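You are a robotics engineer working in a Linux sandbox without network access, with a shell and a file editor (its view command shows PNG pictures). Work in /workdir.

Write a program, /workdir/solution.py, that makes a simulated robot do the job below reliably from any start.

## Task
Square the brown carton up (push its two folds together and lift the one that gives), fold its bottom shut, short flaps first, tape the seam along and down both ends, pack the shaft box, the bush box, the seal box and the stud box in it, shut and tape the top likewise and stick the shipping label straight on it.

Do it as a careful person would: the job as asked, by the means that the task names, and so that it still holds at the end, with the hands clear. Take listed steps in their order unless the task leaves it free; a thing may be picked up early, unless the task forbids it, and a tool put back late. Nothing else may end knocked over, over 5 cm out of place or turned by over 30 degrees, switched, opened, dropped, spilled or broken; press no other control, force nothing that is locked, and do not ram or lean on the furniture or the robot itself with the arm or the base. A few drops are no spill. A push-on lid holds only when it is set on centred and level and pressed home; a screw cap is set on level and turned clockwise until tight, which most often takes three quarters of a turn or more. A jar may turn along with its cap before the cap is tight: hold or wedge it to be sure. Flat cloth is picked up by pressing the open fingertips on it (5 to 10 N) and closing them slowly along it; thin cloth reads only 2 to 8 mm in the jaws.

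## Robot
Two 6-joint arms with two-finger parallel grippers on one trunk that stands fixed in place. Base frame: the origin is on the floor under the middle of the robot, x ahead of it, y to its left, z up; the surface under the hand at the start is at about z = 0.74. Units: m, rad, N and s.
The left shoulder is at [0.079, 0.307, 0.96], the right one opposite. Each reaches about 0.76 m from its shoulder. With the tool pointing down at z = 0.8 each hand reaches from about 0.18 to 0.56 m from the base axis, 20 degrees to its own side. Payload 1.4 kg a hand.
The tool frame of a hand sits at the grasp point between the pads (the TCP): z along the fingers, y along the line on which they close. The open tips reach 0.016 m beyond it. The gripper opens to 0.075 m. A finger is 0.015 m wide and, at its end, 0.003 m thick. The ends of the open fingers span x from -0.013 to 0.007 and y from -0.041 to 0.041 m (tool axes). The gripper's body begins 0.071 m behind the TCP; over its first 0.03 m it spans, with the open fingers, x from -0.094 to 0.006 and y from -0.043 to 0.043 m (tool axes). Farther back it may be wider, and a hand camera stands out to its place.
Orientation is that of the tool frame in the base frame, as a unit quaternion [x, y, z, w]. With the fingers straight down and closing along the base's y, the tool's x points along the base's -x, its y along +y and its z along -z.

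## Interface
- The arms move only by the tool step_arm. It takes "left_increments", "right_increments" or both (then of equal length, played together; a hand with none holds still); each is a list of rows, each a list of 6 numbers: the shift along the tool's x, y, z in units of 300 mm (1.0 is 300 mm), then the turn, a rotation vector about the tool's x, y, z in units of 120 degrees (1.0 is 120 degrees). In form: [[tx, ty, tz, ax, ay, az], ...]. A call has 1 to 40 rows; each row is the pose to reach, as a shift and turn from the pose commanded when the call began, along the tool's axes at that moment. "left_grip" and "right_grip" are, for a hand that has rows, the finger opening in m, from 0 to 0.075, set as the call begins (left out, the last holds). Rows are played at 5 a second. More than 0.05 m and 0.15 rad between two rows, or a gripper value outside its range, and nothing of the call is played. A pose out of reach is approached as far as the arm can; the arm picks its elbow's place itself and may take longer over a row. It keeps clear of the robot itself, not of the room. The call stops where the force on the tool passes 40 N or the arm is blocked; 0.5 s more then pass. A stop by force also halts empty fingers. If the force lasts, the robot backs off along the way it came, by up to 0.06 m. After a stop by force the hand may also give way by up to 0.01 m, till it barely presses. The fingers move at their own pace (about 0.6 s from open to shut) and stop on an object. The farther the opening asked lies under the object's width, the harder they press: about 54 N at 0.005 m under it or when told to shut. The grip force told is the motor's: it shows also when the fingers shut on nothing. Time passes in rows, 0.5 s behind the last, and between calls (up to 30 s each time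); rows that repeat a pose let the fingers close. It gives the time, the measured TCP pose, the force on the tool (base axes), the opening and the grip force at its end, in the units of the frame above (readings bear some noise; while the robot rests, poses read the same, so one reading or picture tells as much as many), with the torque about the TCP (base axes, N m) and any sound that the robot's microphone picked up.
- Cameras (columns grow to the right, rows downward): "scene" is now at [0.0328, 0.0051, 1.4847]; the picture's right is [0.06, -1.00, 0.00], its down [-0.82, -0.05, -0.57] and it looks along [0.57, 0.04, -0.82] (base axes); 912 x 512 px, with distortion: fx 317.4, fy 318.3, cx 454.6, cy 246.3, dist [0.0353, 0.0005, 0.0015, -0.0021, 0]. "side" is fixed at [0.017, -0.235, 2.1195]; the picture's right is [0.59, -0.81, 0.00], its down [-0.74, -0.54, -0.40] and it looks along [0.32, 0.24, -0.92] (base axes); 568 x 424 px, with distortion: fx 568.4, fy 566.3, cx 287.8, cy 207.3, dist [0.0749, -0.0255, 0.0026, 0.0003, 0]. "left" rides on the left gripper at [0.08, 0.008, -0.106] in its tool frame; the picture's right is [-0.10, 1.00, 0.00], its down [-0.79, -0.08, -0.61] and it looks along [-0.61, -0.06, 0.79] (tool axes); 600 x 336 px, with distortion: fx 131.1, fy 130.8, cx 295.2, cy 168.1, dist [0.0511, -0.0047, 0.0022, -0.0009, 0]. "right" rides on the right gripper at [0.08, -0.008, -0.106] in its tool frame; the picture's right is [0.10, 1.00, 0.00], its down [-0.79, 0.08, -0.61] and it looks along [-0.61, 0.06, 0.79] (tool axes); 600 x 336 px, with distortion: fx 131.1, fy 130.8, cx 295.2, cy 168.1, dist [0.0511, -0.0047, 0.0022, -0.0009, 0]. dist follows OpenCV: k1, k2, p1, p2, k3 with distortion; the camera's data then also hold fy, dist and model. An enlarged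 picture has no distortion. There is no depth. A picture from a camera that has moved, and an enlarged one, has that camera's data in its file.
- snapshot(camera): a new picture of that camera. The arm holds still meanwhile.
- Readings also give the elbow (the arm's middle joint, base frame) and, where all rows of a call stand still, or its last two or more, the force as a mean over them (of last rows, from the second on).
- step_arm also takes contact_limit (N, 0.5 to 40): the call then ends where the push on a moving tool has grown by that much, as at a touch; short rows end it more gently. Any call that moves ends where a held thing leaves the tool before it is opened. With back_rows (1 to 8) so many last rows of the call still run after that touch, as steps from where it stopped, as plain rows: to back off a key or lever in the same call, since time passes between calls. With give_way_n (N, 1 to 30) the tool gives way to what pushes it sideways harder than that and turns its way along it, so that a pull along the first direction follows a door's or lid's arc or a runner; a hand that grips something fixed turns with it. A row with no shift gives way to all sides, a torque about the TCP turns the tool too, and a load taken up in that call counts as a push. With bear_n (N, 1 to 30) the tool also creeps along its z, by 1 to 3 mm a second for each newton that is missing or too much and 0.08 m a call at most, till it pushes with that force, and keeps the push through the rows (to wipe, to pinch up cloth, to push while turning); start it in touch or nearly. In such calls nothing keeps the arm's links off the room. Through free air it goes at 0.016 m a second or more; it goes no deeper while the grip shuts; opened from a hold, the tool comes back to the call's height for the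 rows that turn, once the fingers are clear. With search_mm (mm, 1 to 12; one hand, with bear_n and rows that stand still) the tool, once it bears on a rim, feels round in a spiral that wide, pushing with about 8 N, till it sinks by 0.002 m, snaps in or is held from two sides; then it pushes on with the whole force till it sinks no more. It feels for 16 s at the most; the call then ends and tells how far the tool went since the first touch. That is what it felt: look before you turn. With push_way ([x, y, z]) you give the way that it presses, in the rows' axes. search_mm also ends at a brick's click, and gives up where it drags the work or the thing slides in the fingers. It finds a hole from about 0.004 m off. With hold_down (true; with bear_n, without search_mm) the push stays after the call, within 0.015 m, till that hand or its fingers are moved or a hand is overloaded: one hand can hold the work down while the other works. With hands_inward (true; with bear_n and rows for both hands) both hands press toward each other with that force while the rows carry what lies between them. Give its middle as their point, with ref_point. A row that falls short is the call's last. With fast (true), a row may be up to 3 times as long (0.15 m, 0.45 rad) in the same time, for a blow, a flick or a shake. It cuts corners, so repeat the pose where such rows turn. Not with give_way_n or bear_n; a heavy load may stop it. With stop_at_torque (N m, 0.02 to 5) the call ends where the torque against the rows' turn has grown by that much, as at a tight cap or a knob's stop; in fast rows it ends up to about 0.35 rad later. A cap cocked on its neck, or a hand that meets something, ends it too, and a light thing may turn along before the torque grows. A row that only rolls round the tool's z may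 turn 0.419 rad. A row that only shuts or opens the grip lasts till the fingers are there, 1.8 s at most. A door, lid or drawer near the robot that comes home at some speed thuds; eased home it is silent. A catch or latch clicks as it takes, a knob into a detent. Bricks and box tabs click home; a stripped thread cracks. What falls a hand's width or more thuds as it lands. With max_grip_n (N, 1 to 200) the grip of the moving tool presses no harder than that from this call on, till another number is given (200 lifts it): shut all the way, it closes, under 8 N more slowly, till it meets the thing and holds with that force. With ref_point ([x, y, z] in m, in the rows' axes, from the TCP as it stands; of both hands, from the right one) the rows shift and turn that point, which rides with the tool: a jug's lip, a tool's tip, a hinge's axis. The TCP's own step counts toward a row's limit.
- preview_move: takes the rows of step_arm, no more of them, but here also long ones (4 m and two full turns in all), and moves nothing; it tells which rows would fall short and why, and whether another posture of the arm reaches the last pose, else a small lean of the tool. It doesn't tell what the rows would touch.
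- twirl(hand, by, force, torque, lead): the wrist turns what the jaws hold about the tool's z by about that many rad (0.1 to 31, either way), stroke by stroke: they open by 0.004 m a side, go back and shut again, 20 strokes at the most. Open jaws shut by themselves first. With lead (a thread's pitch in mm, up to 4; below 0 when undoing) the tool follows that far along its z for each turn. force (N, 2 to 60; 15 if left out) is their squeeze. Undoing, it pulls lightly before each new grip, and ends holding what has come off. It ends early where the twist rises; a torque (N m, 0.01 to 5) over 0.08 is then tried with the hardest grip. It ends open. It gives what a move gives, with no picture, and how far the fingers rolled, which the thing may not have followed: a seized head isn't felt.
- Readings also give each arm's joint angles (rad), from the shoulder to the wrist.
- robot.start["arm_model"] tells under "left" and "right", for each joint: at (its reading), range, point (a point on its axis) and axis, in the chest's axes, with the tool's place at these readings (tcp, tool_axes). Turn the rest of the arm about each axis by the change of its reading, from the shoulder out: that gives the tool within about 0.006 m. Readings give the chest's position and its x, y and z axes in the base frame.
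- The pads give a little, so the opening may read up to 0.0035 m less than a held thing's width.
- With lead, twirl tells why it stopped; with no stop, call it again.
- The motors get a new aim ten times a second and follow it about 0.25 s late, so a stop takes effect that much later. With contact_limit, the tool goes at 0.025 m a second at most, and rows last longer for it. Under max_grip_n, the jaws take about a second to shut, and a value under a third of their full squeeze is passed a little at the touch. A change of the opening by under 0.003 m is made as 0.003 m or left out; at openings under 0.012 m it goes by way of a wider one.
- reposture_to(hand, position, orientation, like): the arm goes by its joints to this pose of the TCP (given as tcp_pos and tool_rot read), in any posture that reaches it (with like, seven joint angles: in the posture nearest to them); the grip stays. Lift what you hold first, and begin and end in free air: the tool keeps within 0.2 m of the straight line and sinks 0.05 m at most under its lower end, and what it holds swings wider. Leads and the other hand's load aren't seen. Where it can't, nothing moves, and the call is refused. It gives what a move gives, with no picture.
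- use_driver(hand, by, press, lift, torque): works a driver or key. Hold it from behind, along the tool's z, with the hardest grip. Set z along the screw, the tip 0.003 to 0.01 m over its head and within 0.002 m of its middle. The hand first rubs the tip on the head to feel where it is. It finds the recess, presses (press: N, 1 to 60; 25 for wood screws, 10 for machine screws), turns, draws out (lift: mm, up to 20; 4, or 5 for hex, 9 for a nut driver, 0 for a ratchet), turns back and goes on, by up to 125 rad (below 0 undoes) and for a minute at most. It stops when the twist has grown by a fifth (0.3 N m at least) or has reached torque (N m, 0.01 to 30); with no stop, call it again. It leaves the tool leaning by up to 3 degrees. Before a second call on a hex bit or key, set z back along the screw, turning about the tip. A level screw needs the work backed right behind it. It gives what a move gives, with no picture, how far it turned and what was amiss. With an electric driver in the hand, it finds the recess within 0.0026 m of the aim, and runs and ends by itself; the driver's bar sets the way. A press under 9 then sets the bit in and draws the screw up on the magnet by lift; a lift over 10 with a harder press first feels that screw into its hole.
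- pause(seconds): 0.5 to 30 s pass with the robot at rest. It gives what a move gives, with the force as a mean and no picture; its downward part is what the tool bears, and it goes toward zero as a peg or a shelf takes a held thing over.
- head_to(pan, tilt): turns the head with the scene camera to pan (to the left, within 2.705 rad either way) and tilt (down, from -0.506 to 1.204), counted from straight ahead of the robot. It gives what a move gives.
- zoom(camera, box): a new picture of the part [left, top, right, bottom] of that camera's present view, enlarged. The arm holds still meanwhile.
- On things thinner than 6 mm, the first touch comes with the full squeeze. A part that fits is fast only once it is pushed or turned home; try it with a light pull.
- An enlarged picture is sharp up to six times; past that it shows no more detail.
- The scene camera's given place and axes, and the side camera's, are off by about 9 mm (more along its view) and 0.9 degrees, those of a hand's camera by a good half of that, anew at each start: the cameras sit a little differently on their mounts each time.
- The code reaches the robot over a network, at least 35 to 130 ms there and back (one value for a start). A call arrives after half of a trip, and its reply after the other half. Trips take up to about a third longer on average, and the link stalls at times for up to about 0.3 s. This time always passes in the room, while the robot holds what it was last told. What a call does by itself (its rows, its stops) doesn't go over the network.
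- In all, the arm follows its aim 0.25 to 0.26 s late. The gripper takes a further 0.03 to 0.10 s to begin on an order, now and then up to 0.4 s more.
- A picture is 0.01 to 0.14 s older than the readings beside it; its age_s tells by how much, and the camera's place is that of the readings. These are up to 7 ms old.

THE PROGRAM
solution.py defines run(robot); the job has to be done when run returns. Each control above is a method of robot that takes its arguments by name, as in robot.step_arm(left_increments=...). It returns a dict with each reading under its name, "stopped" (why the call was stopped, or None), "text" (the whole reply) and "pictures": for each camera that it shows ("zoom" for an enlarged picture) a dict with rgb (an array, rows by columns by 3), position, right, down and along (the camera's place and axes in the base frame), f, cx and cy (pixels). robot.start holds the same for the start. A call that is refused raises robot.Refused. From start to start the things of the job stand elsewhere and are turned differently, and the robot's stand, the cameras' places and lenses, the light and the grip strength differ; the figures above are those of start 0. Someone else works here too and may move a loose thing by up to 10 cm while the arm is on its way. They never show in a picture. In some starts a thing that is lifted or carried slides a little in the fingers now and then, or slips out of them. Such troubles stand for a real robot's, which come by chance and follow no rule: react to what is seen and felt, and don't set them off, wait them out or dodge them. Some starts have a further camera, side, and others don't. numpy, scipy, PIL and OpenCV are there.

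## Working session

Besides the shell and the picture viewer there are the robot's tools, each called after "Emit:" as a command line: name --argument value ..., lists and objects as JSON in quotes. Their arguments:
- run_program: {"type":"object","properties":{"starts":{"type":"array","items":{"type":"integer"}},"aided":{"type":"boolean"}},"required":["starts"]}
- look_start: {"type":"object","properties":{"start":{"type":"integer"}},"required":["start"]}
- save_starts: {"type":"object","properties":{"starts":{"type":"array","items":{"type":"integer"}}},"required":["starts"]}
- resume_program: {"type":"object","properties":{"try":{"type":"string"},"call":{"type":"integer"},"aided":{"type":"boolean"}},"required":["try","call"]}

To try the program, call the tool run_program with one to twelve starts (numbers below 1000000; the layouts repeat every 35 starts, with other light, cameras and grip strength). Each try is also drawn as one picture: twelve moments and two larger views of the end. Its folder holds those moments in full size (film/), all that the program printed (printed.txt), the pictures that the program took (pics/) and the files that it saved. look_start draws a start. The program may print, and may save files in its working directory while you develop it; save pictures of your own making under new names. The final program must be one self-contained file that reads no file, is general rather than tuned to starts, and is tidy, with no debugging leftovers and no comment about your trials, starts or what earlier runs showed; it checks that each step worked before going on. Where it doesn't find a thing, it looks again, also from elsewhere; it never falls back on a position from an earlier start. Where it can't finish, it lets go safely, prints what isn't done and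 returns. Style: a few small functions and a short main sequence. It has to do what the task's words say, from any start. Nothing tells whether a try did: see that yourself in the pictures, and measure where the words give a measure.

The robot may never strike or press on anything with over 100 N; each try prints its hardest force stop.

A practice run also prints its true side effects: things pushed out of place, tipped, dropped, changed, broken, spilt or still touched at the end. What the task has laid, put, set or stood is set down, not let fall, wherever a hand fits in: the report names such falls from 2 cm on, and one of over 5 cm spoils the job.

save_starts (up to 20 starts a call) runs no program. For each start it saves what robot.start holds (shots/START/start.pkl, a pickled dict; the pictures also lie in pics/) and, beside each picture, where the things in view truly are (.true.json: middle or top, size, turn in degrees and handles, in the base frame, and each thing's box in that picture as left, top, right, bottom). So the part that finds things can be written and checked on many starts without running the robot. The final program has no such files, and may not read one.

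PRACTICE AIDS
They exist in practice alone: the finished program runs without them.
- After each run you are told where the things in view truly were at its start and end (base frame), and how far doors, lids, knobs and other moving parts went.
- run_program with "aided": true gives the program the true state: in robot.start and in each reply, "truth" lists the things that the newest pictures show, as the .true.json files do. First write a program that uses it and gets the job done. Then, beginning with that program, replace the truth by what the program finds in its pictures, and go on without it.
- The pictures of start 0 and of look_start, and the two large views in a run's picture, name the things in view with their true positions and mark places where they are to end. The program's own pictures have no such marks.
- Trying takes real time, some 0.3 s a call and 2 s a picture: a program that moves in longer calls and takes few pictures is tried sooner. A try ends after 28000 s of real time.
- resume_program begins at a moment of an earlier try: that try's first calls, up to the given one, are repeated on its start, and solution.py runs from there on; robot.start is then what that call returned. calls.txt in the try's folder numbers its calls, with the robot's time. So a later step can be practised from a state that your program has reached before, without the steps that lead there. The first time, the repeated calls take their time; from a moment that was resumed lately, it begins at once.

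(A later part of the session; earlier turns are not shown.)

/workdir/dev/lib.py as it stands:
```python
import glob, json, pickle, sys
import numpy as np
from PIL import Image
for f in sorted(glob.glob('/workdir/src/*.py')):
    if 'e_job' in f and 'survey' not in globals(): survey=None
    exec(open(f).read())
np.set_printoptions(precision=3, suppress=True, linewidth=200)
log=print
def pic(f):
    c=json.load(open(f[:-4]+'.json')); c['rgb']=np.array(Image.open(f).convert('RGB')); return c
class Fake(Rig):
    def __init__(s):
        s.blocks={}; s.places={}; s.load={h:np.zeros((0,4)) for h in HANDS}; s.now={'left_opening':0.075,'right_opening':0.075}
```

```bash
cd /workdir; cat dev/cases.py dev/vl.py | head -80; awk '/^== 2 /,0' runs/083_start84/o.txt | cut -c1-150 | head -50
```

```text
import pickle, sys, glob
from PIL import Image
def cases(run):
    out = []
    with open(f'/workdir/runs/{run}/cases.pk', 'rb') as f:
        while True:
            try: out.append(pickle.load(f))
            except EOFError: return out
if __name__ == '__main__':
    files = []
    for a in sys.argv[1:]:
        run, calls = a.split(':')
        for c in cases(run):
            if str(c[1]) in calls.split(',') or c[0] in calls.split(','):
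                fn = f'/tmp/c_{run}_{c[1]}.png'; Image.fromarray(c[2]['rgb']).save(fn); files.append(fn)
    print(' '.join(files))
import sys; sys.path.insert(0,'/workdir/dev')
exec(open('/workdir/dev/lib.py').read())
exec('def true_tube' + open('/workdir/dev/aid.py').read().split('def true_tube')[1].split('def need')[0])
from cases import cases
import os, time
class Replay(Rig):
    """gives a stored picture for any look"""
    def __init__(s):
        s.blocks={}; s.places={}; s.holds={}; s.load={h:NOTHING for h in HANDS}; s.mount=np.eye(4); s.grey=np.zeros(3); s.now={}; s.head=(0,1.05); s.missed={}
    def use(s,c):
        s.c=c; s.hands=c[4]
        for h in HANDS: s.now[h+'_opening']=c[4][h][1]
        s.load['right']=balls_of('gun',np.linalg.inv(TAPING_GRASP)) if 0.018<c[4]['right'][1]<0.026 else NOTHING
    def at(s,h): return s.hands[h][0]
    def call(s,name,**k): return {'pictures':{'scene':s.c[2],'zoom':s.c[2]}}
    def retire(s,*a): raise Trouble('retire')
def draw(view,rgb,faces,col=(255,0,0),seen=True):
    P=edge_pieces(faces); ok=in_sight(view,P,faces) if seen else np.ones(len(P),bool); im=np.ascontiguousarray(rgb).copy()
    for a,b in view.pixels(P[ok]): cv2.line(im,tuple(np.int32(a*16)),tuple(np.int32(b*16)),col,1,cv2.LINE_AA,4)
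    return im
def sheet(ims,cols,scale,fn='/workdir/v/a.png'):
    ims=[cv2.resize(i,None,fx=scale,fy=scale,interpolation=cv2.INTER_AREA) for i in ims]; h=max(i.shape[0] for i in ims); w=max(i.shape[1] for i in ims)
    S=np.zeros((h*-(-len(ims)//cols),w*cols,3),np.uint8)
    for k,i in enumerate(ims): S[k//cols*h:k//cols*h+i.shape[0],k%cols*w:k%cols*w+i.shape[1]]=i
    Image.fromarray(S).save(fn)
def text(im,s): return cv2.putText(np.ascontiguousarray(im),s,(5,28),0,0.9,(255,255,0),2)
RUNS=[d.split('/')[3] for d in sorted(glob.glob('/workdir/runs/*/cases.pk')) if int(d.split('/')[3][:3])>=76]
def keep_match(*a): global LAST; LAST=a; return ''
log=lambda *a: None
def true_pose(x): return flat(*x['centre'][:2], x['yaw'])
def grey_of(pic):
    v=View(pic); L=np.log(cv2.GaussianBlur(np.float32(pic['rgb']),(0,0),1.1)+2); T=np.dstack([0*L[...,0],-np.diff(L)])
    return np.median(T[v.cover(face([0.05,-0.15,0.89],0.08*X,0.3*Y)[None])],0)
def truth_of(c):
    """(looks name, true pose) of a case"""
    n,t=c[0],c[3]
    if n in BOXES: return n,true_pose(t[n])
    if n=='gun': return n,true_pose(t['red tape gun'])
    if n=='feeder': x=t['shipping label']; return 'label',flat(*x['centre'][:2],x['yaw']+90,0.815)
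    if n in ('flat','lying','shear','tipped') or n.split()[0] in CREASE:
        f=true_tube(t); C=flat(*f['c'][:2],np.degrees(np.arctan2(-f['l'][0],f['l'][1])))
        if n.split()[0] in CREASE: return n if 'shut' in n else n.split()[0],C
        return 'tipped' if n=='tipped' else 'tube',C@pose([0,0.087*np.cos(np.radians(f['s'])),0])
    return None,None
def keep_plate(*a): global PL; PL=a
def ground_error(pic,A,B):
    """how far points seen through mount A land from where mount B has them"""
    a,b=View(pic,A),View(pic,B); P=np.array([[.45,0,.74],[.45,0,.93],[.6,.45,.77],[.3,.4,.77],[.45,-.3,.77],[.35,-.5,.81]])
    d=((P-b.eye[:3,3])@b.eye[:3,:3])@a.eye[:3,:3].T; Q=a.eye[:3,3]+d*((P[:,2]-a.eye[2,3])/d[:,2])[:,None]; return (Q-P)[:,:2]*1000
def calibrated(run):
    cs=cases(run); s=int(run[9:]); rig=Replay(); c=[c for c in cs if c[0]=='head 0 1.05'][0]; rig.wide=c[2]; balance(rig)
    rig.use(c)
    rig.views=[head_view(rig,[c for c in cs if c[0]=='head 0 1.2'][0][2]),head_view(rig,c[2])]; calibrate(rig,rig.views); return rig,cs
class Robot0:
    def __init__(s,st): s.start=st
== 2 clearing the table: call 58 t 72 cpu 9 real 372
   match [  0.437   0.189 -27.757   2.115] 0.84 1.0 tube @59
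tube (0.441 0.192 -28) 2.0 off [-4.2 -3.4  0.   0.3] 0.1
   match [ 0.574  0.38  10.5  ] 0.97 1.0 shaft box @60
shaft box (0.576 0.382 -171) 0 off [-1.8 -2.3  0.   1.5]
   match [  0.373   0.493 -67.5  ] 0.93 1.0 bush box @61
bush box (0.375 0.497 113) 0 off [-1.9 -3.6  0.  -0.5]
   match [  0.521   0.495 -68.   ] 0.98 1.0 seal box @62
seal box (0.524 0.498 -69) 0 off [-3.4 -3.   0.   1. ]
   match [  0.379   0.389 -59.   ] 0.66 1.0 stud box @63
   match [  0.379   0.389 -59.   ] 0.65 1.0 stud box @65
   match [  0.379   0.39  -57.   ] 0.65 1.0 stud box @67
stud box (0.381 0.393 -58) 0 off [-1.5 -3.5  0.  -1. ]
   match [  0.37   0.4  -58.  ] 0.95 0.9 stud box @69
has_moved stud box False 4
   match [ 0.574  0.379 10.   ] 0.96 1.0 shaft box @79
shaft box (0.576 0.382 -171) 0 off [-2.4 -2.9  0.   1. ]
   match [  0.372   0.494 -67.5  ] 0.91 0.87 bush box @80
bush box (0.375 0.497 113) 0 off [-3.  -3.   0.  -0.5]
   match [  0.521   0.495 -69.   ] 0.97 1.0 seal box @81
seal box (0.524 0.498 -69) 0 off [-3.4 -3.   0.  -0. ]
   match [  0.297   0.48  -61.   ] 0.42 0.64 stud box @82
   match [  0.297   0.478 -62.   ] 0.49 1.0 stud box @84
   match [  0.297   0.479 -62.   ] 0.49 1.0 stud box @86
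   match [  0.297   0.479 -60.5  ] 0.5 1.0 stud box @89
   match [  0.297   0.48  -61.   ] 0.48 1.0 stud box @92
RETRY 94 the stud box is not to be seen as it should be None
   match [  0.434   0.188 -26.115   2.124] 0.84 1.0 tube @96
tube (0.436 0.189 -26) 2.0 off [-2.  -0.3  0.  -0.1] 0.1
   match [ 0.574  0.38  10.   ] 0.97 1.0 shaft box @97
shaft box (0.576 0.382 -171) 0 off [-1.8 -2.3  0.   1. ]
   match [  0.373   0.493 -67.5  ] 0.92 1.0 bush box @98
bush box (0.375 0.497 113) 0 off [-1.9 -4.2  0.  -0.5]
   match [  0.521   0.495 -68.   ] 0.97 1.0 seal box @99
seal box (0.524 0.498 -69) 0 off [-3.4 -3.   0.   1. ]
   match [  0.297   0.48  -60.   ] 0.49 1.0 stud box @100
   match [  0.298   0.479 -62.   ] 0.49 1.0 stud box @102
   match [  0.297   0.48  -63.5  ] 0.48 1.0 stud box @105
   match [  0.298   0.479 -61.   ] 0.49 1.0 stud box @108
RETRY 110 the stud box is not to be seen as it should be None
   match [  0.434   0.188 -26.087   2.127] 0.86 1.0 tube @112
tube (0.436 0.189 -26) 2.0 off [-1.8 -0.4  0.  -0. ] 0.1
   match [ 0.574  0.38  10.   ] 0.97 1.0 shaft box @113
shaft box (0.576 0.382 -171) 0 off [-1.8 -2.3  0.   1. ]
   match [  0.373   0.494 -67.5  ] 0.93 1.0 bush box @114
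bush box (0.375 0.497 113) 0 off [-1.9 -3.   0.  -0.5]
   match [  0.521   0.495 -68.   ] 0.97 1.0 seal box @115
seal box (0.524 0.498 -69) 0 off [-3.4 -3.   0.   1. ]
   match [  0.297   0.48  -62.   ] 0.49 1.0 stud box @116
   match [  0.297   0.479 -62.   ] 0.49 1.0 stud box @118
```

```bash
cd /workdir && ls && wc -l src/*.py && cat build.py && cat dev/debug.py && cat dev/ed.py
```

```text
build.py
dev
mont.py
pics
runs
shots
solution.py
src
src_078
src_081
src_083
start0
tools_ov.py
v
   290 src/a_kin.py
   198 src/b_rig.py
    56 src/c_things.py
   629 src/d_see.py
  1227 src/e_job.py
  2400 total
"""build.py final | [aid] [RUN FIRST] [to LAST] [+file]"""
import sys, glob, pickle, re
a = sys.argv[1:]
parts = sorted(glob.glob('/workdir/src/*.py'))
text = lambda fs: ''.join(open(f).read() for f in fs)
if a == ['final']:
    s = re.sub(r'^ *log\(.*\n', '', text(parts), flags=re.M)
else:
    extra = [x[1:] for x in a if x[0] == '+']; a = [x for x in a if x[0] != '+']
    aid = 'aid' in a; a = [x for x in a if x != 'aid']; last = 99
    if 'to' in a: last = int(a[a.index('to') + 1]); a = a[:a.index('to')]
    run = (a[0] if '_' in a[0] else glob.glob(f'/workdir/runs/{int(a[0]):03d}_*')[0].split('/')[-1]) if a else None; first = int(a[1]) if a else 0
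    k = next(i for i, f in enumerate(parts) if 'e_job' in f)
    s = text(parts[:k] + ['/workdir/dev/aid.py'] * aid + parts[k:] + ['/workdir/dev/debug.py'] + extra) + f'FROM, FIRST, LAST = {run!r}, {first}, min({last}, len(STEPS) - 1)\n'
    if run: print(run, 'call', pickle.loads(pickle.load(open(f'/workdir/runs/{run}/steps.pk', 'rb'))[first])['n'])
open('/workdir/solution.py', 'w').write(s); compile(s, 'solution.py', 'exec')


# ---- development only
import pickle, time, traceback
from PIL import Image
np.set_printoptions(precision=3, suppress=True, linewidth=200)
T0 = time.time()
def log(*a): print(*a, file=open('o.txt', 'a'))
def shot(rig, name, camera='scene'):
    Image.fromarray(rig.call('snapshot', camera=camera)['pictures'][camera]['rgb']).save(name + '.png')
_call = Rig.call
def call(self, name, **k):
    self.n = getattr(self, 'n', 0) + 1; r = _call(self, name, **k)
    for camera, picture in (r.get('pictures') or {}).items():
        self.picture = picture
        if camera == 'left': self.left_picture = picture
    short = [v for a, v in r.items() if 'out of reach' in a]
    if r.get('stopped') or short: log('  STOP', self.n, str(r['stopped'])[:100], [x[:100] for x in short])
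    return r
Rig.call = call
def keep_case(rig, name, picture, extra=None):
    with open('cases.pk', 'ab') as f: pickle.dump((name, rig.n, picture, dict(getattr(rig, 'seen', {})), {h: (rig.at(h), rig.opening(h)) for h in HANDS}, extra, (rig.mount, rig.grey)), f)
def keep_match(looks, view, values, quality, shown):
    name = next(k for k, v in LOOKS.items() if v is looks); keep_case(RIG, 'fit ' + name, RIG.picture, (values, quality, shown)); return f'{name} @{RIG.n}'
def keep_plate(*a): return ''
for _name in ('truth', 'flaps', 'true_shear', 'turn_report', 'roller_report'): globals().setdefault(_name, lambda *a: '')
def run(robot):
    global STEPS, RIG
    RIG = rig = Rig(robot); states = {}
    if 'choose' in globals(): STEPS = choose(rig) or STEPS
    if FROM:
        states = {k: v for k, v in pickle.load(open(f'/workdir/runs/{FROM}/steps.pk', 'rb')).items() if k <= FIRST}
        state = pickle.loads(states[FIRST]); state['now'].update(rig.now); rig.__dict__.update(state)
    def keep(i):
        states[i] = pickle.dumps({**{k: v for k, v in rig.__dict__.items() if k not in ('robot', 'picture', 'left_picture')}, 'now': {k: v for k, v in rig.now.items() if k not in ('pictures', 'text')}})
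        pickle.dump(states, open('steps.pk', 'wb'))
    for i, (name, step) in list(enumerate(STEPS))[FIRST:LAST + 1]:
        keep(i); log(f'== {i} {name}: call {getattr(rig, "n", 0)} t {rig.now["time"]:.0f} cpu {time.process_time():.0f} real {time.time() - T0:.0f}')
        try: attempt(rig, step)
        except Exception:
            log(traceback.format_exc()[-900:]); shot(rig, f'fail{i}')
            try: let_go(rig)
            except Exception: log(traceback.format_exc()[-400:]); return
            if i < 10: return
    keep(i + 1); log(f'== {i + 1} end: call {rig.n} t {rig.now["time"]:.0f} real {time.time() - T0:.0f}')
    if 'extra' in globals(): extra(rig)
IDS = {0: (0.715, 0.474), 1: (0.628, 0.256), 2: (0.681, 0.296), 3: (0.618, 0.419), 4: (0.514, 0.372), 5: (0.657, 0.217), 6: (0.479, 0.432), 7: (0.678, 0.203), 8: (0.653, 0.43), 9: (0.573, 0.331), 10: (0.731, 0.395), 11: (0.6, 0.187), 12: (0.474, 0.52), 13: (0.656, 0.513), 14: (0.576, 0.382), 15: (0.595, 0.473), 16: (0.575, 0.201), 17: (0.651, 0.368), 18: (0.563, 0.183), 19: (0.605, 0.214), 20: (0.662, 0.332), 21: (0.704, 0.321), 22: (0.412, 0.265), 23: (0.738, 0.358), 24: (0.559, 0.278), 25: (0.53, 0.38), 26: (0.72, 0.479), 27: (0.393, 0.534), 28: (0.616, 0.397), 29: (0.576, 0.41), 30: (0.654, 0.459), 31: (0.648, 0.315), 32: (0.541, 0.229), 33: (0.555, 0.318), 34: (0.573, 0.582)}
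def layout(rig):
    c = truth(rig)['shaft box']['centre'][:2]; return min(IDS, key=lambda s: np.hypot(*np.subtract(IDS[s], c)))
K, B, T, S, J = (f'/workdir/src/{n}.py' for n in ('a_kin', 'b_rig', 'c_things', 'd_see', 'e_job'))
def sub(f, a, b):
    s = open(f).read(); assert s.count(a) == 1, (a, s.count(a)); open(f, 'w').write(s.replace(a, b))
def cut(f, start, stop, new=''):
    s = open(f).read(); assert s.count(start) == 1, (start, s.count(start)); i = s.index(start); k = s.index(stop, i + len(start)) if stop else len(s)
    open(f, 'w').write(s[:i] + new + s[k:])
```

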